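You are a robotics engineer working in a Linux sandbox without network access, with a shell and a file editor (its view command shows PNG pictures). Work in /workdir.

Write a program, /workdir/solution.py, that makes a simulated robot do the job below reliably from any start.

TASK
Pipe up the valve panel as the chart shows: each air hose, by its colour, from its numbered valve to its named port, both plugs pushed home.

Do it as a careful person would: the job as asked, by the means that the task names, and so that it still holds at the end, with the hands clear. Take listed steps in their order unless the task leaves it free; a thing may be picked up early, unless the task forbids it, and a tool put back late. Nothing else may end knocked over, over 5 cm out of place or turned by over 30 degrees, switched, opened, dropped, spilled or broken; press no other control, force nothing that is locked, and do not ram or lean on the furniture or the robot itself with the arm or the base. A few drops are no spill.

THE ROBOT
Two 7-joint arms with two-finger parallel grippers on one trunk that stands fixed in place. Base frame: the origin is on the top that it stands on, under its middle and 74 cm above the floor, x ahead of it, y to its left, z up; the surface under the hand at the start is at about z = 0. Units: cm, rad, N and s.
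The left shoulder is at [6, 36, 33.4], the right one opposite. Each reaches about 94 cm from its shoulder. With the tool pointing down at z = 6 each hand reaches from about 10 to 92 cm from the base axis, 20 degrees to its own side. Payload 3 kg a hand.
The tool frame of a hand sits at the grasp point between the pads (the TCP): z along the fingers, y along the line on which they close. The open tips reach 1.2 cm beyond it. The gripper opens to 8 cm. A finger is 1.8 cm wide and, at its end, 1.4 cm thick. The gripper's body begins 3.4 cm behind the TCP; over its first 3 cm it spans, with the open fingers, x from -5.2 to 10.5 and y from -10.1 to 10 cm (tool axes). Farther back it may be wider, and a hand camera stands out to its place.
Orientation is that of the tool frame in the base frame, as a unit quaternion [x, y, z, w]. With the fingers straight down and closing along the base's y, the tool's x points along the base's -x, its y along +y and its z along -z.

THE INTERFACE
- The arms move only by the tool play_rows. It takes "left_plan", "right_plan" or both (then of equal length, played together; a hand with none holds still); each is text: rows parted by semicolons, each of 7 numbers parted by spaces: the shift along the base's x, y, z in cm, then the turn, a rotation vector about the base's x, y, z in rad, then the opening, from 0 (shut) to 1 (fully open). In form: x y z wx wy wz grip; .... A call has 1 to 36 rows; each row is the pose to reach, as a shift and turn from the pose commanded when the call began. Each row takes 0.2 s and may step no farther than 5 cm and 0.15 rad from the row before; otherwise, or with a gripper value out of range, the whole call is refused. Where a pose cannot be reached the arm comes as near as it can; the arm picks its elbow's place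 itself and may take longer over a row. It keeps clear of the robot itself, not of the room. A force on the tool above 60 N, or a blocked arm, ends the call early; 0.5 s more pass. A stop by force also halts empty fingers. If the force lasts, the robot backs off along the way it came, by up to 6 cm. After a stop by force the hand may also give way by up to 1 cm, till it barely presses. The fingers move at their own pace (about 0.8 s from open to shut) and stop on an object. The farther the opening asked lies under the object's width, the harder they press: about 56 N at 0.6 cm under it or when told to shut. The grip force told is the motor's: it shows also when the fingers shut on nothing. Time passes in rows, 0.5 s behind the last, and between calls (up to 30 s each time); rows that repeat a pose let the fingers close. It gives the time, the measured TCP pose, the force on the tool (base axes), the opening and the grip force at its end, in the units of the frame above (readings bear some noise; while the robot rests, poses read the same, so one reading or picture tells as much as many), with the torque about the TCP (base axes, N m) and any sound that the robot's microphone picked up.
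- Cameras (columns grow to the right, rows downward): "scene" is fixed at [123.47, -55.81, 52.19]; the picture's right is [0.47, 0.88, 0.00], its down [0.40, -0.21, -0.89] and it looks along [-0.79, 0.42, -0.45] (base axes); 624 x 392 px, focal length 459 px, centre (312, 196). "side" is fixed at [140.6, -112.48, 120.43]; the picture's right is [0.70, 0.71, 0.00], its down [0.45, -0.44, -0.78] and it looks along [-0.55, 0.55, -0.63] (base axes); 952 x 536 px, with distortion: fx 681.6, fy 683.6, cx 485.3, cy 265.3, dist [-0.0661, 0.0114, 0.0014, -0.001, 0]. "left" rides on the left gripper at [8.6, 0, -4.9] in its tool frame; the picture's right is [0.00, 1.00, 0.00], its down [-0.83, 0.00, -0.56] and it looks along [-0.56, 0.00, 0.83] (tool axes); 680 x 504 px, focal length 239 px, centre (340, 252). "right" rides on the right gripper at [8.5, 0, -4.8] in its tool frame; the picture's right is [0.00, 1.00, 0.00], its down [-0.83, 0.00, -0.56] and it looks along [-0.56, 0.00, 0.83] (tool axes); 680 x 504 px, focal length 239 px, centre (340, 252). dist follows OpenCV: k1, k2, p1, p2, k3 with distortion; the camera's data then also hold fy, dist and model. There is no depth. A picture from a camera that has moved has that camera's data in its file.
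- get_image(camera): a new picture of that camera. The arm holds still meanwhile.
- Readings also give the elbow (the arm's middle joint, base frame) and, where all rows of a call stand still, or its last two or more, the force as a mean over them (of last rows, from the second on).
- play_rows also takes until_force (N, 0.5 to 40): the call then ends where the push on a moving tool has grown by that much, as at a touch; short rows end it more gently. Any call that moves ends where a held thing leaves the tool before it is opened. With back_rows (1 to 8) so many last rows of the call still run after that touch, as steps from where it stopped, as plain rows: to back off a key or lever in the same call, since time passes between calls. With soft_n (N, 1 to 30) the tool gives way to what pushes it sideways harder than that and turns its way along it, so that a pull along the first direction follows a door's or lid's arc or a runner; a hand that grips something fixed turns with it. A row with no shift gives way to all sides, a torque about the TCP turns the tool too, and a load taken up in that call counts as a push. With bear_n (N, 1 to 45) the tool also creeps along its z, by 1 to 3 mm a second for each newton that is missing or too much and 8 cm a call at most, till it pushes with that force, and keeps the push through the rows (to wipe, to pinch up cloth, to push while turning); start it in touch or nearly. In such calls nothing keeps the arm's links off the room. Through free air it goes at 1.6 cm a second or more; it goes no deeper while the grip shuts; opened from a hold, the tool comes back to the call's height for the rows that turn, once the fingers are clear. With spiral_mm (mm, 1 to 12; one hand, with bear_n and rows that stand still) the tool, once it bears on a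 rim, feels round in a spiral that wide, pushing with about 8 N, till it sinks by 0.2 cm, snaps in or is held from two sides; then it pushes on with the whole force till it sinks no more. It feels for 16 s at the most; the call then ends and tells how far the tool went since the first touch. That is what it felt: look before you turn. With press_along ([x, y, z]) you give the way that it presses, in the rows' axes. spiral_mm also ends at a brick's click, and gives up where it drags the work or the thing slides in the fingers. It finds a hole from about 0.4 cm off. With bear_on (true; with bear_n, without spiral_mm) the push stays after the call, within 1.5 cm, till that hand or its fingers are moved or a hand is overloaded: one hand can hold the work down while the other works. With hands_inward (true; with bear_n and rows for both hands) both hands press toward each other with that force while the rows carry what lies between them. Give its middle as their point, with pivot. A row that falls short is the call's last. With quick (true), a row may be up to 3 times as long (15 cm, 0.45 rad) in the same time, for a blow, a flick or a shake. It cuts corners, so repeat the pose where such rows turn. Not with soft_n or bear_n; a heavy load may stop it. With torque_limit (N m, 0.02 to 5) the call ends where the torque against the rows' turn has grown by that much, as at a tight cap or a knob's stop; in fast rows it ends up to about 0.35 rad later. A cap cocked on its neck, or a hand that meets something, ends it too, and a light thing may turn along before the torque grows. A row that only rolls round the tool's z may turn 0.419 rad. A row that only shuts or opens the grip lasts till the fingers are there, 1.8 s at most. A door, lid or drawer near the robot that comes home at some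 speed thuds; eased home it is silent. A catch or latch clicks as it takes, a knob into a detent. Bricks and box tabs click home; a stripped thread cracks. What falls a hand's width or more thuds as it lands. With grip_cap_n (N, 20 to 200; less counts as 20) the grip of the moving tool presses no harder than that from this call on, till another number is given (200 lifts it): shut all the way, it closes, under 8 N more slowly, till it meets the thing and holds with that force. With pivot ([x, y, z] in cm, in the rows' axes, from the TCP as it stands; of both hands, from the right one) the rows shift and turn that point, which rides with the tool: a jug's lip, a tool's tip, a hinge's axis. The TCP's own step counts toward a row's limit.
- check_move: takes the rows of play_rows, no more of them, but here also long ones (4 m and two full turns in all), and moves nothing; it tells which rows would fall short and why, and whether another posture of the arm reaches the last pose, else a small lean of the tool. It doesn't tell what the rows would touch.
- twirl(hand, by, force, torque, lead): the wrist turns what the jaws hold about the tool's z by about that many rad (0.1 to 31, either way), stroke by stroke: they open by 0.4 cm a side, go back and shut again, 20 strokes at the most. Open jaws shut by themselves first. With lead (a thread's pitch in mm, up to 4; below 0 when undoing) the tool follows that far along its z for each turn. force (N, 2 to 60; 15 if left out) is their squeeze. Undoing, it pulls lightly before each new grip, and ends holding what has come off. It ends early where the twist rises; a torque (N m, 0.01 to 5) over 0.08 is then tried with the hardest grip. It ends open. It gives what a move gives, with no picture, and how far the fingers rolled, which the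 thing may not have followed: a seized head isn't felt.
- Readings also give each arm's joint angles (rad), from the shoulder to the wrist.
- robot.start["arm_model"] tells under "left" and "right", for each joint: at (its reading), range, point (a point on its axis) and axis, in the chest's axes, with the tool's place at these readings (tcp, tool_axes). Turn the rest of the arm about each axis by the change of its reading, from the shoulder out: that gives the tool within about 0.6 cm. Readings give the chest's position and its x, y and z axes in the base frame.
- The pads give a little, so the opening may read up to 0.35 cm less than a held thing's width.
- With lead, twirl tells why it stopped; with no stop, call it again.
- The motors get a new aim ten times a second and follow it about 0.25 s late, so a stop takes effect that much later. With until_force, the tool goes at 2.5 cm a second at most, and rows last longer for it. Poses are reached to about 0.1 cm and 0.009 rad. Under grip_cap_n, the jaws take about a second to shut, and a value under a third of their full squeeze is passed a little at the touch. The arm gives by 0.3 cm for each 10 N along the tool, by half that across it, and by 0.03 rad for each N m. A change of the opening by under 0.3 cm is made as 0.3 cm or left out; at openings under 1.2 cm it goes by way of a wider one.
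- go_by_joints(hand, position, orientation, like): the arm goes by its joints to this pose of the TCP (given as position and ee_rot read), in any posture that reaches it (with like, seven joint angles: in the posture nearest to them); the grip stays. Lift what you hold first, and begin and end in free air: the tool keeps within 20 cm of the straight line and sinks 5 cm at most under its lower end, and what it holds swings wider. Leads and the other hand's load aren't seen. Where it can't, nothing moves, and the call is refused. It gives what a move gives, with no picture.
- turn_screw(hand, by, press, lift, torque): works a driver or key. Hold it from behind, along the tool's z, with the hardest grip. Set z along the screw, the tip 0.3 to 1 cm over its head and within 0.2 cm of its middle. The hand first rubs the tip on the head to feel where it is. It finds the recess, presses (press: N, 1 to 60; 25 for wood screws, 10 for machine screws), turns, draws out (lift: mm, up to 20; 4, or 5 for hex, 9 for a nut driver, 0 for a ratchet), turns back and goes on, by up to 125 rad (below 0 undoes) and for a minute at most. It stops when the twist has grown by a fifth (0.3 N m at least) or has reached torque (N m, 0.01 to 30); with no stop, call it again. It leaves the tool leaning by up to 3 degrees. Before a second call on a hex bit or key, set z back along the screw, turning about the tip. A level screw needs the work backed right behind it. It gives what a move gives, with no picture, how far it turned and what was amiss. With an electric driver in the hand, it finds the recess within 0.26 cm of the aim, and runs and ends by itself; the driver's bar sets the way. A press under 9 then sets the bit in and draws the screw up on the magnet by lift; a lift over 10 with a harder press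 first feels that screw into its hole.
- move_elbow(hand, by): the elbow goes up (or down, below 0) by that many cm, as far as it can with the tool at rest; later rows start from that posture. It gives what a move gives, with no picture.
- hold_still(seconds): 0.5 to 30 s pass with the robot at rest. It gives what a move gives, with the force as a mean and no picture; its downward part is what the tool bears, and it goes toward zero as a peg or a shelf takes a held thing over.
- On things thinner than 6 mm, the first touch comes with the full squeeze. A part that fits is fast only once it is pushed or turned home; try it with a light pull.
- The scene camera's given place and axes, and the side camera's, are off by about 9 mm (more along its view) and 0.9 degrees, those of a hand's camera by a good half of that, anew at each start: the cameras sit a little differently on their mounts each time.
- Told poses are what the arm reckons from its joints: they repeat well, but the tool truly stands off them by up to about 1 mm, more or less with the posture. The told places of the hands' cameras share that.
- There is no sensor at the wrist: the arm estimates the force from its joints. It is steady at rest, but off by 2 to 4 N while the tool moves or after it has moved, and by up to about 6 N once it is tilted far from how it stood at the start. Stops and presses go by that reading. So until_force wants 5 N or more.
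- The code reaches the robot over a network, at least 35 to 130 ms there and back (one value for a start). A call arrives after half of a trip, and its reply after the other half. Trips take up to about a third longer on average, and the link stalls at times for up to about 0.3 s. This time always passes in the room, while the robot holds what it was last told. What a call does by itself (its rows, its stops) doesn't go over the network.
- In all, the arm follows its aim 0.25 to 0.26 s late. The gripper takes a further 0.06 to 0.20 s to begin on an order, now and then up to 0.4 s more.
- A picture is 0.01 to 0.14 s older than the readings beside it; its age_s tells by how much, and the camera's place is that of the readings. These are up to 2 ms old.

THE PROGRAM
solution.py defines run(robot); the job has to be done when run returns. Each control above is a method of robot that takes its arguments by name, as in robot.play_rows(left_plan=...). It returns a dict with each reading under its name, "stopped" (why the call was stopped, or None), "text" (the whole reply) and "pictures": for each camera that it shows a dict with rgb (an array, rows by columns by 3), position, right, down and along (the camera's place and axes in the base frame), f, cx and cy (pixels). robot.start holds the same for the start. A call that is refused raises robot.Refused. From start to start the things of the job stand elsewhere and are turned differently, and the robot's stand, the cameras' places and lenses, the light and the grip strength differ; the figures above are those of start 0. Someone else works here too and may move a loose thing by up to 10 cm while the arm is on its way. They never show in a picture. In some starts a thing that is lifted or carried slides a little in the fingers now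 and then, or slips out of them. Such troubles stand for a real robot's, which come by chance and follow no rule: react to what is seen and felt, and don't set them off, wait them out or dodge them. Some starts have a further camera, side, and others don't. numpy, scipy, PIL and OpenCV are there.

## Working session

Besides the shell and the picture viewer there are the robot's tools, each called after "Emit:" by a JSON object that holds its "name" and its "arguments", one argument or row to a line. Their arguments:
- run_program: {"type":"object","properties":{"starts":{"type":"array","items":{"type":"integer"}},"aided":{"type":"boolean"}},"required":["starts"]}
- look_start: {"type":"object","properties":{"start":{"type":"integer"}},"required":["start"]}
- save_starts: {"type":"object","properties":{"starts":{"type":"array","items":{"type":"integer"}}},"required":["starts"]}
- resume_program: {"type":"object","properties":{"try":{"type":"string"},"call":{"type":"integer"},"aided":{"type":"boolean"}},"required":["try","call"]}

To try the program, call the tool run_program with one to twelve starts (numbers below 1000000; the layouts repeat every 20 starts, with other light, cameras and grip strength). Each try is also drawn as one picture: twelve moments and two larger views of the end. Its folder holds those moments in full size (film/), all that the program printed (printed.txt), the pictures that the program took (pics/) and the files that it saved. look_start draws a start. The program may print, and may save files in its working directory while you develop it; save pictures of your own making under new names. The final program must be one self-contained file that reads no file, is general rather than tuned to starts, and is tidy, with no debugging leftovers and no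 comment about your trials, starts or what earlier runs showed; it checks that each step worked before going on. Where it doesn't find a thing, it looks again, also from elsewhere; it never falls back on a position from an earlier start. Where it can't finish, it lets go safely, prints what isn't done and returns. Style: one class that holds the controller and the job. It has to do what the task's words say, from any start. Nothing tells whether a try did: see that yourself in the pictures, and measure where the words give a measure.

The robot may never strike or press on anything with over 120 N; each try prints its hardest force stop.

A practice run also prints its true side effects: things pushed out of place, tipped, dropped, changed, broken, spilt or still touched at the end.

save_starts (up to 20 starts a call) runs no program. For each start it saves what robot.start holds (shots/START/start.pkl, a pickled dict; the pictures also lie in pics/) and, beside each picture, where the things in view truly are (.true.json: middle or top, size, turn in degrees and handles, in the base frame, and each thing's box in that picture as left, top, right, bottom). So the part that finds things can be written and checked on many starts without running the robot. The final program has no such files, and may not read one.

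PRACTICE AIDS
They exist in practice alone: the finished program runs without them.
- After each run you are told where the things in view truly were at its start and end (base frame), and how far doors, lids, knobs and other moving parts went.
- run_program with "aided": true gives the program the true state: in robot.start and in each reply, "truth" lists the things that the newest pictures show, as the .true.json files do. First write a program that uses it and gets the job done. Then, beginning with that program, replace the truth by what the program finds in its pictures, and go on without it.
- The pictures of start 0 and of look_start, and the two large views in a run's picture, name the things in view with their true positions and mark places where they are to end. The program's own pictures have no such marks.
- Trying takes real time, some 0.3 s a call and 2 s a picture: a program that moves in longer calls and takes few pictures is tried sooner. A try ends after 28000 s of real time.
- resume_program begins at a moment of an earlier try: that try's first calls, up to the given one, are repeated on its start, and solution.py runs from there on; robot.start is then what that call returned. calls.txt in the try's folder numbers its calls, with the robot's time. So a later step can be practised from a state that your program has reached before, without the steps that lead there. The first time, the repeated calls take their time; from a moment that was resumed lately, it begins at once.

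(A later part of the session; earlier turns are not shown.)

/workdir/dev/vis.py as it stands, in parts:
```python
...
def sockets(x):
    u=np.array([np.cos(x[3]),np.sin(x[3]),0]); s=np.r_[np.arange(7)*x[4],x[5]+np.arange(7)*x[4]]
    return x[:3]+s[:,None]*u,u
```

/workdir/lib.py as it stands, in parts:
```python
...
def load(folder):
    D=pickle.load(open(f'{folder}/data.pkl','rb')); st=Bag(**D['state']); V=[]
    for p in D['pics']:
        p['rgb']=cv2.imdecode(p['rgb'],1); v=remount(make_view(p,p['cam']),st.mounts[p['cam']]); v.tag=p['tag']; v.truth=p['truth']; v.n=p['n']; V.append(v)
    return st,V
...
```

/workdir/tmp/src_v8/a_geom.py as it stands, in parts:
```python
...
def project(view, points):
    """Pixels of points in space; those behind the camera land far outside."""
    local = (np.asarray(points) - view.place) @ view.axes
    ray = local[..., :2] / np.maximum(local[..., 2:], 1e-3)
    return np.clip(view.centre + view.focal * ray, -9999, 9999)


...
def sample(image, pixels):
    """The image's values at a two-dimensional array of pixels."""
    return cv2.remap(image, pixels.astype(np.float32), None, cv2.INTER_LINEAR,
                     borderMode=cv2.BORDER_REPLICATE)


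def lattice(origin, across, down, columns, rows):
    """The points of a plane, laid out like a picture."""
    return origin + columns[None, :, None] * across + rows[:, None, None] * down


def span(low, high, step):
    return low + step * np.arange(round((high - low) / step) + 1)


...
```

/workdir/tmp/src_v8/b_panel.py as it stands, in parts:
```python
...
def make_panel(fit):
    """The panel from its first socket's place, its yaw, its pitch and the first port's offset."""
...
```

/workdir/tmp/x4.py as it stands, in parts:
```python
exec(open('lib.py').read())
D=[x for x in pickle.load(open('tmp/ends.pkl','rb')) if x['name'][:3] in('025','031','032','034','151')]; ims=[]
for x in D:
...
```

```bash
cd /workdir && export OMP_NUM_THREADS=1 && cat > tmp/x5.py <<'E'
exec(open('lib.py').read())
D=pickle.load(open('tmp/ends.pkl','rb')); np.set_printoptions(precision=2)
def m1(view,panel,socket,a=(.5,.6),near=.2,far=.6):
    outs=span(-.6,1.4,.05); steps=[]
    for side in (-1,1):
        def strip(lo,hi):
            return np.mean([sample(view.rgb,project(view,lattice(socket-b*panel.inward,side*panel.along,-panel.inward,span(*a,.05),outs))).mean(1) for b in span(lo,hi,.1)],0)
        steps.append(np.linalg.norm(strip(2.6-far,2.6-near)-strip(2.6+near,2.6+far),axis=1))
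    return outs[np.prod(steps,0).argmax()]
def m2(view,panel,socket,a=(.45,.65),share=.5):
    outs=span(1.4,4.4,.05); ends=[]
    for side in (-1,1):
        s=sample(view.rgb,project(view,lattice(socket,side*panel.along,-panel.inward,span(*a,.05),outs))).mean(1)
        ch=np.linalg.norm(s-s[:8].mean(0),axis=1); ends.append(outs[(ch>share*np.percentile(ch,85)).argmax()])
    return np.mean(ends)-2.6
for name,f in (('m1',m1),('m1b',lambda *x:m1(*x,a=(.45,.65),near=.1,far=.5)),('m2',m2),('m2b',lambda *x:m2(*x,a=(.5,.6)))):
    print(name)
    for shift in (0,.65):
        R=np.array([[f(x['views'][s//7],make_panel(x['fit']),make_panel(x['fit']).sockets[s]+shift*make_panel(x['fit']).inward) for s in range(14)] for x in D])
        ok=np.array([x['name'][:3]!='022' and '151' not in x['name'] for x in D])
        print(np.percentile(R[ok],[0,50,100] if not shift else [0,10],axis=0))
        if not shift: print(R[['151' in x['name'] for x in D]][:,3:7])
E
python3 tmp/x5.py
```

```text
m1
[[ 0.1  -0.05  0.15  0.   -0.2   0.25  0.15  0.15  0.15  0.1  -0.25 -0.1   0.1   0.15]
 [ 0.3   0.25  0.3   0.25  0.35  0.3   0.3   0.3   0.3   0.25  0.3   0.2   0.25  0.3 ]
 [ 0.4   0.3   0.35  0.35  0.8   0.4   0.4   0.45  0.35  0.35  1.4   1.4   0.4   0.4 ]]
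[[ 1.15  0.5   0.95  0.25]
 [ 0.65 -0.35  0.9   0.25]]
[[0.75 0.6  0.8  0.65 0.45 0.9  0.8  0.8  0.8  0.75 0.4  0.55 0.75 0.8 ]
 [0.85 0.8  0.85 0.85 0.9  0.9  0.85 0.85 0.9  0.8  0.9  0.65 0.85 0.9 ]]
m1b
[[ 0.15 -0.05  0.15  0.   -0.15  0.25  0.1   0.15  0.15  0.1  -0.2  -0.1   0.1   0.15]
 [ 0.3   0.25  0.3   0.3   0.35  0.35  0.3   0.3   0.3   0.25  0.25  0.25  0.3   0.3 ]
 [ 0.4   0.35  0.4   0.35  0.8   0.45  0.4   0.45  0.4   0.35  1.4   0.35  0.4   0.4 ]]
[[ 1.2   0.95  1.    0.25]
 [ 0.7  -0.35  0.95  0.25]]
[[0.8  0.6  0.8  0.65 0.5  0.9  0.75 0.8  0.8  0.75 0.45 0.55 0.75 0.8 ]
 [0.85 0.85 0.85 0.85 0.9  0.95 0.85 0.85 0.9  0.85 0.9  0.75 0.9  0.9 ]]
m2
[[ 0.02  0.02  0.15 -0.05 -0.48  0.27  0.12  0.17  0.17  0.1  -0.1  -0.05  0.1   0.2 ]
 [ 0.27  0.2   0.3   0.3   0.05  0.35  0.3   0.3   0.3   0.23  0.35  0.1   0.27  0.32]
 [ 0.43  0.32  0.38  0.38  0.55  0.45  0.4   0.43  0.42  0.35  0.68  0.3   0.4   0.42]]
[[ 0.38  0.57  0.1   0.27]
 [ 0.38 -0.83  0.92  0.23]]
[[ 0.85  0.73  0.85  0.42 -0.43  0.95  0.77  0.82  0.8   0.8  -0.32  0.1   0.8   0.62]
 [ 0.88  0.8   0.88  0.82  0.07  0.95  0.88  0.87  0.9   0.82  0.07  0.65  0.88  0.9 ]]
m2b
[[-0.02  0.02  0.1  -0.08 -0.12  0.3   0.1   0.12  0.12  0.02 -0.15 -0.08  0.05  0.02]
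 [ 0.3   0.2   0.3   0.3   0.02  0.35  0.3   0.3   0.3   0.25  0.32  0.07  0.3   0.32]
 [ 0.45  0.35  0.4   0.38  0.52  0.45  0.4   0.43  0.45  0.35  0.7   0.32  0.43  0.45]]
[[ 0.38  0.57  0.15  0.27]
 [ 0.4  -0.83  0.95  0.25]]
[[ 0.82  0.67  0.82  0.4  -0.4   0.95  0.77  0.85  0.8   0.75 -0.32  0.25  0.77  0.62]
 [ 0.88  0.8   0.9   0.67  0.1   0.98  0.87  0.87  0.92  0.82  0.2   0.55  0.9   0.92]]
```

```bash
cd /workdir && export OMP_NUM_THREADS=1 && cat > tmp/x5.py <<'E'
exec(open('lib.py').read())
D=pickle.load(open('tmp/ends.pkl','rb')); np.set_printoptions(precision=2)
def m3(view,panel,socket,a=(.45,.65),b=(3.1,3.3),agg=np.mean):
    def colour(aside,out):
        return np.median(sample(view.rgb,project(view,lattice(socket,panel.along,-panel.inward,aside,span(*out,.05)))),axis=(0,1))
    ground=colour(span(-2,2,.1),(3.2,5)); r=[]
    for side in (-1,1):
        body,behind=(colour(side*span(*a,.05),o) for o in ((1.4,2.2),b))
        r.append((np.linalg.norm(behind-body),np.linalg.norm(ground-body)))
    r=np.array(r); return r[:,0].sum()/r[:,1].sum()
for name,f in (('m3',m3),('m3b',lambda *x:m3(*x,a=(.5,.6))),('m3c',lambda *x:m3(*x,a=(.5,.6),b=(3.05,3.2)))):
    print(name)
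    for shift in (0,.65):
        R=np.array([[f(x['views'][s//7],make_panel(x['fit']),make_panel(x['fit']).sockets[s]+shift*make_panel(x['fit']).inward) for s in range(14)] for x in D])
        ok=np.array([x['name'][:3]!='022' and '151' not in x['name'] for x in D])
        print(np.percentile(R[ok],[0,5,50] if not shift else [95,100],axis=0))
        if not shift: print(R[['151' in x['name'] for x in D]][:,3:7])
E
python3 tmp/x5.py
```

```text
m3
[[0.78 0.91 1.03 0.84 0.25 0.94 0.79 0.75 0.95 0.99 0.2  0.89 0.94 0.98]
 [0.8  0.92 1.07 0.9  0.46 1.   0.85 0.79 0.99 1.02 0.41 0.94 0.98 1.02]
 [0.94 1.01 1.15 1.02 0.69 1.2  0.94 0.89 1.1  1.11 0.68 1.11 1.07 1.19]]
[[1.05 1.96 0.22 0.8 ]
 [1.21 1.   0.11 0.81]]
[[0.3  0.33 0.29 0.37 0.88 0.1  0.27 0.29 0.25 0.35 0.73 0.59 0.23 0.16]
 [0.44 0.38 0.31 0.59 1.39 0.17 0.31 0.31 0.31 0.44 0.95 0.72 0.39 0.28]]
m3b
[[0.78 0.91 1.03 0.83 0.26 0.94 0.79 0.76 0.95 0.99 0.22 0.89 0.94 0.93]
 [0.8  0.92 1.07 0.9  0.46 1.   0.85 0.78 0.99 1.02 0.43 0.93 0.98 1.03]
 [0.94 1.01 1.15 1.02 0.7  1.21 0.94 0.89 1.1  1.12 0.68 1.11 1.07 1.19]]
[[1.05 1.91 0.22 0.8 ]
 [1.2  1.01 0.12 0.82]]
[[0.31 0.35 0.31 0.4  0.94 0.11 0.27 0.29 0.27 0.37 0.76 0.61 0.25 0.18]
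 [0.45 0.4  0.33 0.64 1.58 0.19 0.31 0.31 0.32 0.49 0.97 0.78 0.4  0.29]]
m3c
[[0.69 0.82 0.91 0.75 0.2  0.85 0.7  0.67 0.89 0.9  0.21 0.86 0.87 0.82]
 [0.72 0.87 0.98 0.86 0.31 0.87 0.79 0.69 0.91 0.97 0.36 0.9  0.92 0.91]
 [0.87 0.97 1.12 0.97 0.68 1.14 0.87 0.82 1.05 1.08 0.68 1.09 1.03 1.1 ]]
[[1.04 1.91 0.22 0.76]
 [1.14 1.   0.08 0.77]]
[[0.28 0.3  0.28 0.35 0.95 0.1  0.24 0.23 0.23 0.32 0.7  0.55 0.23 0.15]
 [0.36 0.37 0.32 0.54 1.53 0.18 0.28 0.25 0.28 0.44 0.79 0.73 0.36 0.24]]
```

```bash
cd /workdir && export OMP_NUM_THREADS=1 && sed -i 's/for o in ((1.4,2.2),b))/for o in (agg,b))/; s/agg=np.mean/agg=(2.4,2.6)/' tmp/x5.py && python3 - <<'E'
import re
s=open('/workdir/tmp/x5.py').read()
s=re.sub(r"for name,f in \(.*\):\n","for name,f in (('a',m3),('b',lambda *x:m3(*x,b=(3.15,3.35),agg=(2.5,2.7)))):\n",s)
open('/workdir/tmp/x5.py','w').write(s)
E
python3 tmp/x5.py
```

```text
a
[[0.77 0.88 1.02 0.82 0.21 0.94 0.78 0.75 0.95 0.98 0.26 0.81 0.89 0.98]
 [0.8  0.92 1.06 0.91 0.43 1.   0.86 0.77 1.   1.   0.39 0.83 0.97 1.02]
 [0.94 0.99 1.15 1.02 0.73 1.21 0.93 0.88 1.1  1.1  0.69 1.   1.06 1.19]]
[[1.07 1.93 0.07 0.8 ]
 [1.29 1.   0.07 0.79]]
[[0.32 0.36 0.26 0.35 0.95 0.1  0.24 0.28 0.23 0.39 1.07 0.61 0.26 0.17]
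 [0.54 0.39 0.32 0.65 1.92 0.2  0.28 0.33 0.27 0.41 2.78 0.71 0.41 0.23]]
b
[[0.81 0.92 1.07 0.85 0.2  0.98 0.81 0.79 0.97 1.02 0.28 0.77 0.92 0.99]
 [0.85 0.94 1.09 0.94 0.47 1.07 0.87 0.83 1.05 1.02 0.43 0.83 1.   1.08]
 [0.97 1.   1.17 1.06 0.74 1.23 0.95 0.92 1.12 1.13 0.69 1.01 1.09 1.22]]
[[1.13 1.94 0.07 0.82]
 [1.61 1.   0.22 0.79]]
[[0.34 0.4  0.28 0.4  1.14 0.13 0.28 0.33 0.25 0.42 1.02 0.65 0.31 0.23]
 [0.71 0.52 0.35 0.65 1.89 0.21 0.33 0.37 0.34 0.43 3.56 0.76 0.44 0.27]]
```

```bash
cd /workdir && cmp solution.py tmp/final_v8.py && wc -l solution.py src/*.py
```

```text
  1550 solution.py
    70 src/0_head.py
    91 src/a_geom.py
   128 src/b_panel.py
   249 src/c_hoses.py
    67 src/c_tchart.py
   223 src/d_arm.py
   753 src/e_job.py
  3131 total
```

```bash
cd /workdir && cat src/e_job.py
```

```text
# ---------------------------------------------------------------- the job


class PanelPiper:
    """Drives the robot and pipes up the panel."""

    def __init__(self, robot):
        self.robot, self.reply = robot, robot.start
        self.arms = {hand: make_arm(robot.start["arm_model"][hand], robot.start["chest position"])
                     for hand in HANDS}
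        self.opening = dict.fromkeys(HANDS, OPEN)
        self.mounts = EXACT_MOUNTS
        self.frame = make_view(robot.start["pictures"]["left"], "left")
        self.socket_views, self.hands = [], []
        self.panel = self.chart = self.table = None
        self.ends, self.misses, self.setbacks = [], defaultdict(list), np.zeros(2 * ROWS)
        self.firm_push = PUSHES[0][0]
        self.random = np.random.default_rng(0)

    # ------------------------------------------------------------ readings and motion

    def pose(self, hand):
        return (np.array(self.reply[f"{hand}_position"]),
                Rotation.from_quat(self.reply[f"{hand}_ee_rot"]).as_matrix())

    def posture(self, hand):
        return np.array(self.reply[f"{hand}_joint angles"])

    def force(self, hand):
        return np.array(self.reply[f"{hand}_contact_force"])

    def width(self, hand):
        return self.reply[f"{hand}_grip_width"]

    def play(self, hand, steps, **options):
        """Plays rows of shifts and turns at the hand's present opening."""
        plan = "; ".join(" ".join(f"{value:.4f}" for value in [*step, self.opening[hand] / OPEN])
                         for step in steps)
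        self.reply = self.robot.play_rows(**{f"{hand}_plan": plan}, **options)

    def move(self, hand, poses, shift=3.0, **options):
        """Takes the tool along straight legs; tells whether it got there without a stop."""
        steps = between([self.pose(hand), *poses], shift)
        while steps:
            (place, tool), rows, steps = self.pose(hand), steps[:36], steps[36:]
            self.play(hand, [np.r_[aim - place, turn_between(tool, axes)] for aim, axes in rows], **options)
            (place, tool), (aim, axes) = self.pose(hand), rows[-1]
            shortfall = np.linalg.norm(np.r_[aim - place, 10 * turn_between(tool, axes)])
            if self.reply["stopped"] or shortfall > 1.5:
                return False
        return True

    def clearance(self, hand, postures, beside=None, floor=0.0):
        """The least gap of each posture to the room, the table, the other arm and itself."""
        other = self.arms[OTHER[hand]]
        links, balls, tcp = arm_shape(self.arms[hand], postures)
        their_links, their_balls, _ = arm_shape(other, PARKED if beside is None else beside)
        middles = np.concatenate([links[:, 4:], balls], 1)
        radii = np.r_[LINK_RADII[4:] + 1, HAND_BALLS[:, 3]]
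        if floor:
            middles, radii = np.concatenate([middles, tcp[:, None]], 1), np.r_[radii, 4]
        gaps = np.min([room_distance(self.panel, middles),
                       middles[..., 2] - self.panel.table - floor,
                       rod_distance(middles, other.shoulder * [1, 1, 0], other.shoulder, 12),
                       balls_distance(middles, their_links, LINK_RADII + 2),
                       balls_distance(middles, their_balls[:, ::6], 7)], axis=0) - radii
        own = balls_distance(middles[:, 7:], links[:, :5], LINK_RADII[:5] + 1) - radii[7:]
        return np.minimum(gaps.min(1), own.min(1))

    def travel(self, hand, goal):
        """Takes an empty hand through free air to a posture; tells whether it got there."""
        arm, start, beside = self.arms[hand], self.posture(hand), self.posture(OTHER[hand])
        ends = np.minimum(self.clearance(hand, [start, goal], beside, 4.0), 3.0) - 0.3
        parts = np.linspace(0, 1, 41)
        wanted = np.interp(parts, [0, 0.08, 0.3, 0.7, 0.92, 1], np.repeat([ends[0], 2.7, ends[1]], 2))
        for spread in np.linspace(0, 1.1, 400):
            via = (start + goal) / 2 + spread * (self.random.normal(size=7) * 0.7 + RAISE)
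            via = np.clip(via, arm.low + 0.2, arm.high - 0.2)
            path = np.vstack([np.linspace(start, via, 21), np.linspace(via, goal, 21)[1:]])
            if joint_room(arm, via) > 0 and (self.clearance(hand, path, beside, 4.0) > wanted).all():
                break
        else:
            return False
        last = 0
        for k in range(1, len(path)):
            if k == 40 or k == 20 and spread or abs(path[k + 1] - path[last])[:6].max() > 0.9:
                if abs(self.posture(hand) - path[last]).max() > 0.6 \
                        or not self.swing(hand, path[last + 1:k + 1]):
                    return False
                last = k
        return True

    def swing(self, hand, path):
        """Follows postures by the joints as far as the robot agrees to, and the rest by rows."""
        points, _, tools = chain(self.arms[hand], path)
        poses, done = list(zip(points[:, 7], tools)), 0
        for k in range(len(path) - 1, 0, -3):
            with suppress(self.robot.Refused):
                self.reply = self.robot.go_by_joints(
                    hand=hand, position=points[k, 7].tolist(), like=path[k].tolist(),
                    orientation=Rotation.from_matrix(tools[k]).as_quat().tolist())
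                done = k + 1
                break
        return not (done and self.reply["stopped"]) and self.move(hand, poses[done:])

    def go(self, hand, goal):
        """Parks the other arm and travels; tells whether that worked."""
        self.hands.sort(key=lambda name: name != hand)
        for arm, posture, near in ((OTHER[hand], PARKED, 0.3), (hand, goal, 0.03)):
            if abs(self.posture(arm) - posture).max() > near \
                    and not any(self.travel(arm, posture) for _ in range(3)):
                return False
        return True

    def plan(self, hand, poses, starts=None):
        """The best posture from which the tool can follow these poses, and its cost; or None."""
        arm = self.arms[hand]
        room, gap, effort = (JOINT_ROOM, 0.1, 3) if starts is None else (0.01, -0.3, 6)
        if min(hand_gap(self.panel, *pose) for pose in poses) < 0.1:
            return None
        postures = starts = postures_for(arm, *poses[0]) if starts is None else starts
        rooms = np.full(len(starts), 0.5)
        for place, tool in between(poses, 5.0, 0.25):
            if len(starts):
                postures, there = reach(arm, postures, place, tool, effort)
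                rooms = np.minimum(rooms, joint_room(arm, postures))
                keep = there & (rooms > room) & (self.clearance(hand, postures) > gap)
                starts, postures, rooms = starts[keep], postures[keep], rooms[keep]
        if not len(starts) or not way_clear(self.panel, poses):
            return None
        costs = (0.15 * np.linalg.norm(starts - self.posture(hand), axis=1) + 0.25 / rooms
                 + 0.5 * (hand != self.hands[0]))
        return Bag(hand=hand, posture=starts[costs.argmin()], cost=costs.min())

    def can_follow(self, hand, poses):
        """Whether the arm can follow these poses from the posture that it is in."""
        return self.plan(hand, [self.pose(hand), *poses], self.posture(hand)[None]) is not None

    def set_fingers(self, hand, opening, **options):
        """Opens or shuts the fingers and gives the width that they reach."""
        self.opening[hand] = opening
        self.play(hand, np.zeros((4, 6)), **options)
        return self.width(hand)

    def take_hold(self, hand, height):
        """Shuts fingers that stand this high over the table and gives their width.

        Off the table they may stand on another hose, which a hard squeeze would wedge under them.
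        So there they grip lightly and rise a little first.
        """
        if height < 0.25:
            return self.set_fingers(hand, 0)
        self.set_fingers(hand, 0, grip_cap_n=LIGHT_GRIP)
        self.move(hand, [raised(self.pose(hand), 0.8)], 0.3)
        return self.set_fingers(hand, 0, grip_cap_n=FULL_GRIP)

    def touch_down(self, hand, pose):
        """Lowers the fingers to a pose or till they touch; gives their height over the table."""
        if not self.move(hand, [raised(pose, 2)], until_force=14):
            return np.inf
        spare = pose[0][2] - fingers_drop(pose[1]) - self.panel.table
        self.move(hand, [raised(pose, -0.8 if spare < 0.3 else 0)], 0.15, until_force=7)
        place, tool = self.pose(hand)
        height = place[2] - fingers_drop(tool) - self.panel.table
        self.move(hand, [(np.r_[pose[0][:2], place[2] + (0.1 if height < 0.25 else -0.05)], pose[1])])
        return height

    def let_go(self, hand, opening=NARROW):
        """Opens the fingers, draws the hand up and shakes off a hose that came along."""
        if self.opening[hand] == 0:
            self.set_fingers(hand, max(self.width(hand) + 0.9, opening))
        place, tool = self.pose(hand)
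        free = (self.draw_up(hand, place + 3 * UP - 1.5 * tool[:, 2])
                and self.draw_up(hand, above(self.panel, place - 6 * tool[:, 2], 14)))
        for height in span(15, 30, 3):
            side = self.snagged_side(hand)
            if free and not side:
                return
            self.note("snag", side, free, hand=hand, shot=True)
            self.slip_aside(hand, side)
            free = self.draw_up(hand, above(self.panel, self.pose(hand)[0], height))

    def draw_up(self, hand, place):
        """Rises to a place, or else straight up, and opens wide; tells whether nothing held it back."""
        pose = self.pose(hand)
        aim = max((place, pose[1]), raised(pose, place[2] - pose[0][2]),
                  key=lambda aim: way_clear(self.panel, [pose, aim]))
        if not self.move(hand, [aim], until_force=14) and self.reply["stopped"]:
            return False
        if self.opening[hand] < OPEN and fingers_gap(self.panel, *self.pose(hand), OPEN) > 0.2:
            self.set_fingers(hand, OPEN)
        return True

    def slip_aside(self, hand, side):
        """Dips, turns and sidesteps the hand, so that a hose slides off the finger on that side."""
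        place, tool = self.pose(hand)
        for height in span(4, 24, 0.5):
            step = 5 * side * tool[:, 1] + 7 * level(self.random.uniform(-np.pi, np.pi))
            aim = (above(self.panel, place + step, height), turn(self.random.uniform(-0.8, 0.8) * UP) @ tool)
            gap = min(fingers_gap(self.panel, *pose, self.width(hand))
                      for pose in between([(place, tool), aim]))
            if gap > 1 and self.can_follow(hand, [aim]):
                self.move(hand, [aim], until_force=14)
                return

    def snagged_side(self, hand):
        """The side (along the tool's y) of an open finger whose black pad a hose covers, or 0."""
        if self.width(hand) < OPEN - 0.1:
            return 0
        pads = find_pads([view for view in self.socket_views if view.camera == hand])
        colours = self.snap(hand).rgb[pads]
        columns = np.nonzero(pads)[1][(colours.max(1) > 130) | (np.ptp(colours, axis=1) > 45)]
        return np.sign(columns.mean() - self.frame.centre[0]) if len(columns) > 60 else 0

    # ------------------------------------------------------------ looking

    def snap(self, hand):
        return make_view(self.robot.get_image(camera=hand)["pictures"][hand], hand)

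    def vantage(self, hand, eye, tool):
        """The nearest free posture that puts the hand's camera at eye; or None."""
        postures = postures_for(self.arms[hand], eye - tool @ CAMERA_PLACE, tool)
        if len(postures):
            postures = postures[self.clearance(hand, postures, floor=4.0) > 1.5]
        return min(postures, key=lambda p: np.linalg.norm(p - self.posture(hand)), default=None)

    def view_from(self, eye, tool):
        """The view that a hand's camera would have from eye."""
        return Bag(**{**vars(self.frame), "place": eye, "axes": tool @ CAMERA_AXES})

    def look_at(self, points, eye):
        """A view from eye that takes in these points, by whichever hand gets there; or None."""
        tools = [tool_axes(self.panel.heading + swing, lean) for lean in (0.36, 0, -0.4, 0.7)
                 for swing in (0, 0.3, -0.3, np.pi, np.pi + 0.3, np.pi - 0.3)]
        tools = [tool for tool in tools
                 if in_frame(self.frame, project(self.view_from(eye, tool), points), 12).all()]
        for hand in list(self.hands):
            postures = [self.vantage(hand, eye, tool) for tool in tools]
            nearest = min((p for p in postures if p is not None), default=None,
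                          key=lambda p: np.linalg.norm(p - self.posture(hand)))
            if nearest is not None and self.go(hand, nearest):
                return remount(self.snap(hand), self.mounts[hand])
        return None

    def find_panel(self):
        """Finds the panel roughly from high above, then measures its sockets from near by."""
        for x, y in SEARCH_SPOTS:
            for hand in HANDS:
                place, tool = self.pose(hand)
                self.move(hand, [(np.r_[place[:2], 52], tool)], 4.0)
            spots = {"left": np.array([x, y, 56.0]), "right": np.array([x, -y, 56.0])}
            for hand in sorted(HANDS, key=lambda h: self.pose(h)[0][1] / spots[h][1]):
                self.move(hand, [(spots[hand], tool_axes(np.pi, 0.33))], 4.0)
            rough = guess_panel([self.snap(hand) for hand in HANDS])
            if rough and self.calibrate(rough):
                return
        raise RuntimeError("the panel was not found")

    def calibrate(self, rough):
        """Fixes the panel and the hands' cameras; tells whether all sockets and rings agree with that."""
        self.panel, self.mounts, self.socket_views, self.hands, fit = rough, EXACT_MOUNTS, [], [], None
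        for hand in HANDS:
            for count, view in enumerate(islice(self.tour_sockets(hand), 6), 1):
                self.socket_views.append(view)
                fit = self.best_fit(rough)
                self.panel, self.mounts = fit.panel, fit.mounts
                self.note("FIT", hand, len(view.rings), fit.strays, len(fit.sockets), fit.panel.fit, fit.mounts[hand])
                if count == 3:
                    self.hands.insert(0, hand)
        return self.hands and len(fit.sockets) == 2 * ROWS and fit.strays < len(self.socket_views)

    def tour_sockets(self, hand):
        """Takes a hand all round the sockets and yields the views that show some."""
        stands = []
        for along, swing, lean in product((10, 22, 38, 50), np.arange(8) * np.pi / 4, (0.0, 0.65)):
            eye = on_table(self.panel, along, 15, 23)
            tool = tool_axes(self.panel.heading + swing, lean)
            count = in_sight(self.view_from(eye, tool), self.panel, self.panel.sockets).sum()
            if count >= 5:
                stands.append(Bag(eye=eye, tool=tool, worth=count, novelty=9.0))
        while stands:
< truncated lines 282-488 >
....r_[aside + np.cross(inward, rock) * (GRIP_BACK + PLUG_TIP - STEM / 3), rock]
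            self.press(hand, push, parts * step)
            given += step
            home, force = home or self.snapped(), self.force(hand) - rest
            self.note("push", f"{push}/{pitch}/{yaw}", force @ self.panel.axes, home, hand=hand)
            if home or self.width(hand) < 0.2 or self.depth(hand, mouth) > STEM:
                break
            aside = 0.03 * (force - (force @ inward) * inward)
        if home:
            self.firm_push = max(self.firm_push, min(push + 6, 45))
            self.press(hand, self.firm_push)
            self.note("firm", self.firm_push, self.depth(hand, mouth), (self.force(hand) - rest) @ self.panel.axes, hand=hand)
        self.press(hand, 3, parts * -given)
        return home or self.snapped()

    def push_again(self, socket):
        """Pushes a seated plug to its stop once more, since a tug on its hose may have eased it out."""
        place = self.panel.sockets[socket] - (PLUG_TIP - STEM + 0.2) * self.panel.inward
        plug = Bag(place=place, heading=self.panel.heading, pitch=0.0)
        plan = self.plan_plugging(plug, socket)
        self.note("AGAIN", socket, plan and (plan.hand, plan.grip, plan.cost))
        if plan and self.go(plan.hand, plan.posture):
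            hand, pick = plan.hand, plug_route(self.panel, plug, socket, plan.grip).pick
            self.opening[hand] = NARROW
            if self.move(hand, [raised(pick, 2), pick], until_force=10) and self.set_fingers(hand, 0) > 1.2:
                self.note("gripped", self.width(hand), self.force(hand) @ self.panel.axes)
                self.press(hand, self.firm_push)
                self.note("pressed", self.force(hand) @ self.panel.axes)
                self.press(hand, 3)
                self.note("went", self.depth(hand, pick[0]))
            self.let_go(hand)

    # ------------------------------------------------------------ laying a plug free

    def missed(self, colour, place):
        """How often it has come to nothing to grip this hose at about this place."""
        return sum(np.linalg.norm(place - spot) < 2 for spot in self.misses[colour])

    def holds(self, end, back):
        """Ways to take hold of a hose so far behind its plug, the most promising first."""
        place, heading, holds = end.plug.place - 0.4 * level(end.plug.heading), end.plug.heading, []
        if back:
            place, heading = end.line[back], bearing(end.line[back - 2] - end.line[back + 2])
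        for skew in (0, 0.4, -0.4) + ((0.8, -0.8, 1.15, -1.15) if back else ()):
            stand = straddle(self.table, end.colour, place, heading + skew)
            for lean, ahead in product((0, 0.35, -0.35, 0.75, -0.75), (True, False)):
                pose = standing(self.panel, stand.place, tool_axes(heading + skew, lean, ahead))
                cost = 0.12 * back + abs(skew) + abs(lean) + stand.cost + 6 * self.missed(end.colour, place)
                if min(hand_gap(self.panel, *pose), fingers_gap(self.panel, *pose, stand.opening)) > 0.6:
                    holds.append(Bag(back=back, place=place, heading=heading, skew=skew, pose=pose,
                                     opening=stand.opening, cost=cost))
        return sorted(holds, key=lambda hold: hold.cost)

    def awkwardness(self, colour, lines):
        """How badly the plug at the head of each line would lie for being picked up."""
        panel, places, ahead = self.panel, lines[:, 0], unit(lines[:, 0] - lines[:, 3])

        def around(lengthwise, crosswise):
            return np.array([places + a * ahead + b * np.cross(UP, ahead)
                             for a, b in product(lengthwise, crosswise)])

        gaps = room_distance(panel, around([-2], [0, -9, -5, 5, 9]) + 4 * UP)
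        along, depth, _ = ((places - panel.origin) @ panel.axes).T
        cramped = np.min([np.linalg.norm((places - arm.shoulder)[:, :2], axis=1)
                          for arm in self.arms.values()], axis=0)
        crowds = [read_map(self.table, self.table.others[colour], around(*spans)).mean(0)
                  for spans in ((span(-3, 1.5, 0.75), span(-2.8, 2.8, 0.4)),
                                (span(-5, 3, 1), span(-4.5, 4.5, 0.5)))]
        return np.maximum([1.0 * (4.5 - gaps.min(0)), 0.7 * (10 - gaps[0]), 0.5 * (29 - cramped),
                           0.5 * (places[:, 0] - 72), 0.3 * (23 - places[:, 0]),
                           0.5 * (abs(places[:, 1]) - 55), 0.6 * (abs(along - 30) - 41),
                           0.2 * (depth + 12), 16 * crowds[0], 10 * crowds[1]], 0).sum(0)

    def lay_downs(self, end, back):
        """A spread of steps and swings for a hose held so far back, the most promising first."""
        line, held = end.line, max(back, 1)
        far, way, swings = np.array(list(product((4, 7, 10, 14, 19, 25), np.arange(16) * np.pi / 8,
                                                 span(-1.5, 1.5, 0.5)))).T
        ahead = unit(line[held - 1] - line[held + 2])
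        steps = np.outer(far * np.cos(way), ahead) + np.outer(far * np.sin(way), np.cross(UP, ahead))
        lines = dragged(line, held, steps, swings)
        pushed = [np.maximum((lines[:, tip] - line[tip]) @ unit(line[tip] - line[near]), 0)
                  for tip, near in ((0, 3), (-1, -4))]
        penned = ramp(room_distance(self.panel, lines[:, ::3]), 8, 4)
        outlying = abs((lines - on_table(self.panel, 30, 0)) @ self.panel.axes[:, :2]) - [48, 31]
        costs = (self.awkwardness(end.colour, lines) + 0.05 * far + 1.2 * abs(swings)
                 + 2 * ramp(back, 12, 30) * pushed[0] + 0.15 * pushed[1]
                 + 0.6 * np.cumprod(penned, 1).sum(1) + 0.25 * penned.sum(1) + outlying.max((1, 2), initial=0)
                 + self.setbacks[end.socket] * self.random.random(len(far)))
        for other in self.ends:
            if other.colour != end.colour:
                costs += 1.5 * (np.linalg.norm(lines - other.plug.place, axis=-1).min(1) < 2.5)
        if end.anchor is None:
            costs += 0.5 * self.awkwardness(end.colour, lines[:, ::-1])
        else:
            leash = max(min(len(line), HOSE_LENGTH) - back - 9, np.linalg.norm(line[held] - end.anchor))
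            costs[np.linalg.norm(lines[:, held] - end.anchor, axis=1) > leash] = np.inf
        options = []
        while len(options) < 12 and np.isfinite(costs.min()):
            best = costs.argmin()
            plugs = [Bag(place=way[0], heading=bearing(way[0] - way[3]), pitch=0.0)
                     for way in (0.8 * lines[best] + 0.2 * line, lines[best])]
            options.append(Bag(step=steps[best], swing=swings[best], cost=costs[best], plugs=plugs))
            costs[np.linalg.norm(steps - steps[best], axis=1) + 6 * abs(swings - swings[best]) < 7] = np.inf
        return options

    def plan_shift(self, end):
        """An arm, a hold and a step that lay this end's plug ready to be taken; or None."""
        choices, plans = [], []
        for back in (0, 5, 7, 9, 12, 15, 19, 23, 28, 34, 41, 49, 57)[int(end.plug.doubt > 0.5):]:
            if back > len(end.line) - (6 if end.anchor is None else 16):
                break
            reachable = (hold for hold in self.holds(end, back)
                         if any(self.plan(hand, [hovering(hold.pose), hold.pose]) for hand in self.hands))
            holds = list(islice(reachable, 4))
            choices += [(holds, option) for option in self.lay_downs(end, back)] if holds else []
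        for holds, option in sorted(choices, key=lambda choice: choice[0][0].cost + choice[1].cost):
            for hold in holds:
                plan = cheapest(self.plan(hand, shift_route(hold, option).poses) for hand in self.hands)
                if plan:
                    plan.hold, plan.option = hold, option
                    ready = all(self.plan_plugging(plug, end.socket) for plug in option.plugs)
                    plan.cost = hold.cost + option.cost + 8 * (not ready)
                    plans.append(plan)
                    break
            if len(plans) > 20 or plans and cheapest(plans).cost < holds[0].cost + option.cost + 1:
                break
        return cheapest(plans)

    def shift(self, end, plan):
        """Takes a hose by its plug or farther along and lays it elsewhere; tells if it did."""
        hand, hold = plan.hand, plan.hold
        if not self.go(hand, plan.posture):
            return False
        table = self.close_look(hand, hold.place, 0.35 if hold.back else PLUG_RADIUS)
        place = centre_on_hose(table, end.colour, hold.place, hold.heading)
        self.note("close", None if place is None else place - hold.place, table=table, colour=end.colour)
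        if place is None:
            return False
        stand = straddle(table, end.colour, place, hold.heading + hold.skew, min(hold.opening + 0.6, OPEN))
        hold.pose = standing(self.panel, stand.place, hold.pose[1])
        route = shift_route(hold, plan.option)
        self.note("stand", stand.opening, stand.cost)
        cramped = fingers_gap(self.panel, *hold.pose, stand.opening) < 0.1
        if cramped or not self.can_follow(hand, route.poses[1:]):
            self.note("cannot follow", why=(hand, route.poses[1:]))
            return False
        self.opening[hand] = stand.opening
        height = self.touch_down(hand, route.pick)
        held = height < 1.3 and 0.2 < self.grope(hand, height) < (1.6 if hold.back else 2.3)
        self.note("touch", height, self.width(hand))
        if held and self.carry(hand, route.carry):
            self.touch_down(hand, route.lay_down)
            roomy = fingers_gap(self.panel, *self.pose(hand), OPEN) > 0.5
            self.let_go(hand, OPEN if roomy else 3.5)
            return True
        if held:
            self.take_back(hand, route)
        self.let_go(hand)
        return False

    def grope(self, hand, height):
        """Shuts the fingers, and again higher up as long as they find nothing; gives their width."""
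        opening = self.opening[hand]
        self.take_hold(hand, height)
        for _ in range(2):
            if self.width(hand) > 0.2:
                break
            self.note("higher")
            self.set_fingers(hand, max(opening, NARROW))
            self.move(hand, [raised(self.pose(hand), 1.7)])
            self.set_fingers(hand, 0)
        return self.width(hand)

    # ------------------------------------------------------------ the whole

    def urgency(self, end):
        """Plugs in front of the sockets come first, before finished hoses hang over them."""
        along, depth, _ = (end.plug.place - self.panel.origin) @ self.panel.axes
        distance = max(-depth, 0) + np.clip(2 * (abs(along - 30) - 32), 0, 22)
        stretch = np.linspace(end.line[:-1], end.line[1:], 4, endpoint=False)[:, :22]
        covered = read_map(self.table, self.table.others[end.colour], stretch) > 0.7
        return (distance + 14 * (end.anchor is not None and distance > 14) + min(covered.sum(), 8)
                + 4 * hemmed_in(self.table, end.plug) + 15 * (end.plug.doubt > 0.35)
                + 4 * self.setbacks[end.socket])

    def work_on(self, end):
        """Plugs an end in or lays it ready for that; tells whether there was a way to try."""
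        setbacks = self.setbacks[end.socket]
        recognised = end.plug.doubt < 0.45 + 0.3 * min(setbacks, 1)
        direct = recognised and self.plan_plugging(end.plug, end.socket)
        detour = (not direct or self.missed(end.colour, end.plug.place)) and self.plan_shift(end)
        if detour and detour.cost > 20 + 12 * setbacks:
            detour = None
        self.note("WORK", end.colour, end.socket, ((end.plug.place - self.panel.origin) @ self.panel.axes)[:2], wrap(end.plug.heading - self.panel.heading), end.plug.doubt, len(end.line), not (direct and detour), direct and (direct.hand, direct.grip, direct.cost), end=end)
        if detour:
            self.note("shift", (detour.hand, detour.hold.back, detour.hold.skew, detour.hold.pose[1][2, 0], detour.cost, (detour.option.step @ self.panel.axes)[:2], detour.option.swing))
            done, place = self.shift(end, detour), detour.hold.place
        else:
            done, place = direct and self.plug_in(end, direct), end.plug.place
        self.setbacks[end.socket] += 0.25 if done else 1
        if done:
            del self.misses[end.colour][:-1]
        elif direct or detour:
            self.misses[end.colour].append(place)
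        return bool(direct or detour)

    def inspect(self):
        """Looks along the sockets and takes those that show empty off the seated ones."""
        for sockets in np.split(np.arange(2 * ROWS), 2):
            along = (self.panel.sockets[sockets].mean(0) - self.panel.origin) @ self.panel.along
            view = self.look_at(self.panel.sockets[sockets], on_table(self.panel, along, 15, 25))
            if view:
                empty, _ = number_rings(view, self.panel, find_rings(view, self.panel), 0.8)
                self.panel.seated -= set(empty) & set(sockets)
            self.note("INSPECT", bool(view), len(self.panel.seated))

    def all_seated(self):
        """Whether every plug has snapped in and, on a fresh look, none has come out again."""
        if len(self.panel.seated) == 2 * ROWS:
            self.inspect()
        return len(self.panel.seated) == 2 * ROWS

    def pipe_up(self):
        """Works on one loose end after another till all plugs have snapped in and still sit."""
        self.find_panel()
        self.study_chart()
        spot = 0
        for _ in range(ROUNDS):
            self.ends = sorted(self.survey(SURVEY_SPOTS[spot % len(SURVEY_SPOTS)]), key=self.urgency)
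            spot = 0 if any(self.work_on(end) for end in self.ends) else spot + 1
            if self.all_seated():
                for socket in range(2 * ROWS):
                    self.push_again(socket)
            if self.all_seated():
                return
            if spot > 2 * len(SURVEY_SPOTS):
                break
        raise RuntimeError("found no way to finish")

    def unfinished(self):
        """Names the plugs that are not home."""
        if not self.chart:
            return "all hoses"
        return ", ".join(f"the {colour} hose at its {side}" for colour, sockets in self.chart.items()
                         for side, socket in zip(("valve", "port"), sockets)
                         if socket not in self.panel.seated)

    def do_job(self):
        """Does the job, or else lets go and tells what is left."""
        try:
            self.pipe_up()
        except (RuntimeError, self.robot.Refused) as trouble:
            for hand in HANDS:
                if self.opening[hand] == 0:
                    with suppress(self.robot.Refused):
                        self.let_go(hand)
            print(f"Not plugged in: {self.unfinished()} ({trouble}).")

    def note(self, *args, **more):
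        pass



def run(robot):
    PanelPiper(robot).do_job()
```

```bash
cd /workdir && cat tmp/x5.py; cat src/0_head.py
```

```text
exec(open('lib.py').read())
D=pickle.load(open('tmp/ends.pkl','rb')); np.set_printoptions(precision=2)
def m3(view,panel,socket,a=(.45,.65),b=(3.1,3.3),agg=(2.4,2.6)):
    def colour(aside,out):
        return np.median(sample(view.rgb,project(view,lattice(socket,panel.along,-panel.inward,aside,span(*out,.05)))),axis=(0,1))
    ground=colour(span(-2,2,.1),(3.2,5)); r=[]
    for side in (-1,1):
        body,behind=(colour(side*span(*a,.05),o) for o in (agg,b))
        r.append((np.linalg.norm(behind-body),np.linalg.norm(ground-body)))
    r=np.array(r); return r[:,0].sum()/r[:,1].sum()
for name,f in (('a',m3),('b',lambda *x:m3(*x,b=(3.15,3.35),agg=(2.5,2.7)))):
    print(name)
    for shift in (0,.65):
        R=np.array([[f(x['views'][s//7],make_panel(x['fit']),make_panel(x['fit']).sockets[s]+shift*make_panel(x['fit']).inward) for s in range(14)] for x in D])
        ok=np.array([x['name'][:3]!='022' and '151' not in x['name'] for x in D])
        print(np.percentile(R[ok],[0,5,50] if not shift else [95,100],axis=0))
        if not shift: print(R[['151' in x['name'] for x in D]][:,3:7])
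"""Pipes up the valve panel as its chart shows.

The hand cameras find the panel, measure its sockets and read the chart. Then, round by round, the
robot traces the hoses on the table and takes one loose plug to its socket, where it pushes till the
plug snaps in. A plug that is out of reach or hemmed in is laid free first. At the end it pushes every
plug once more and looks along the sockets.

Lengths are in cm, angles in rad and forces in N. A pose is a place with the tool's axes.
"""
from collections import defaultdict
from contextlib import suppress
from itertools import islice, product
from types import SimpleNamespace as Bag

import cv2
import numpy as np
from scipy.ndimage import map_coordinates
from scipy.optimize import least_squares, linear_sum_assignment
from scipy.spatial.transform import Rotation

UP = np.array([0.0, 0.0, 1.0])

# The robot.
HANDS = ("left", "right")
OTHER = {"left": "right", "right": "left"}
PARKED = np.array([-1.1, -0.6, 0, 2.1, 0, 1.4, -0.8])
RAISE = np.array([0, -0.5, 0, -0.3, 0, 0, 0])
STILL = np.zeros((5, 6))
JOINT_ROOM = 0.08
FINGER = 1.4
OPEN = 8.0
NARROW = 2.3
LIGHT_GRIP = 20
FULL_GRIP = 200
CAMERA_PLACE = np.array([8.7, 0.0, -4.9])
CAMERA_AXES = np.array([[0, -0.827, -0.562], [1, 0, 0], [0, -0.562, 0.827]])
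EXACT_MOUNTS = dict.fromkeys(HANDS, np.zeros(6))

# The make of the panel. Its place, pitch and height are measured at every start.
ROWS = 7
PITCH = 4.2
FIRST_PORT = 34.2
SOCKET_HEIGHT = 4.0
VALVE_TOP = 9.9
PORT_TOP = 8.2

# The make of the hoses, between and about the middles of their plugs.
HOSE_LENGTH = 63
PLUG_RADIUS = 0.72
PLUG_TIP = 2.2
STEM = 1.5

# How a plug is held: the TCP's place behind its middle; the fingers' lean, the camera ahead of the
# plug or behind it, and the hand's roll about the plug at the socket.
GRIP_BACK = 1.0
PLUG_GRIPS = [(lean, ahead, roll) for roll in (0, 0.22, -0.22)
              for lean, ahead in ((0.32, True), (0.5, True), (0.38, False), (0.22, False), (0.7, True))]

# How a plug is worked home: the push (N), and how far its nose is turned up and aside.
PUSHES = ((20, 0.02, 0), (28, 0.03, 0), (35, 0.03, 0), (35, 0.12, 0), (35, -0.05, 0), (35, 0.2, 0),
          (39, 0.04, 0.05), (39, 0.04, -0.05), (44, 0, 0), (44, 0.1, 0), (44, -0.1, 0))

# Where the hands stand to look for the panel: ahead, and to either side.
SEARCH_SPOTS = ((54, 20), (62, 38), (40, 30))

# Where the camera stands to look over the table: along the panel, out from it, up.
SURVEY_SPOTS = ((30, 20, 42), (30, 25, 50), (14, 16, 40), (46, 16, 40))
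ROUNDS = 120
```

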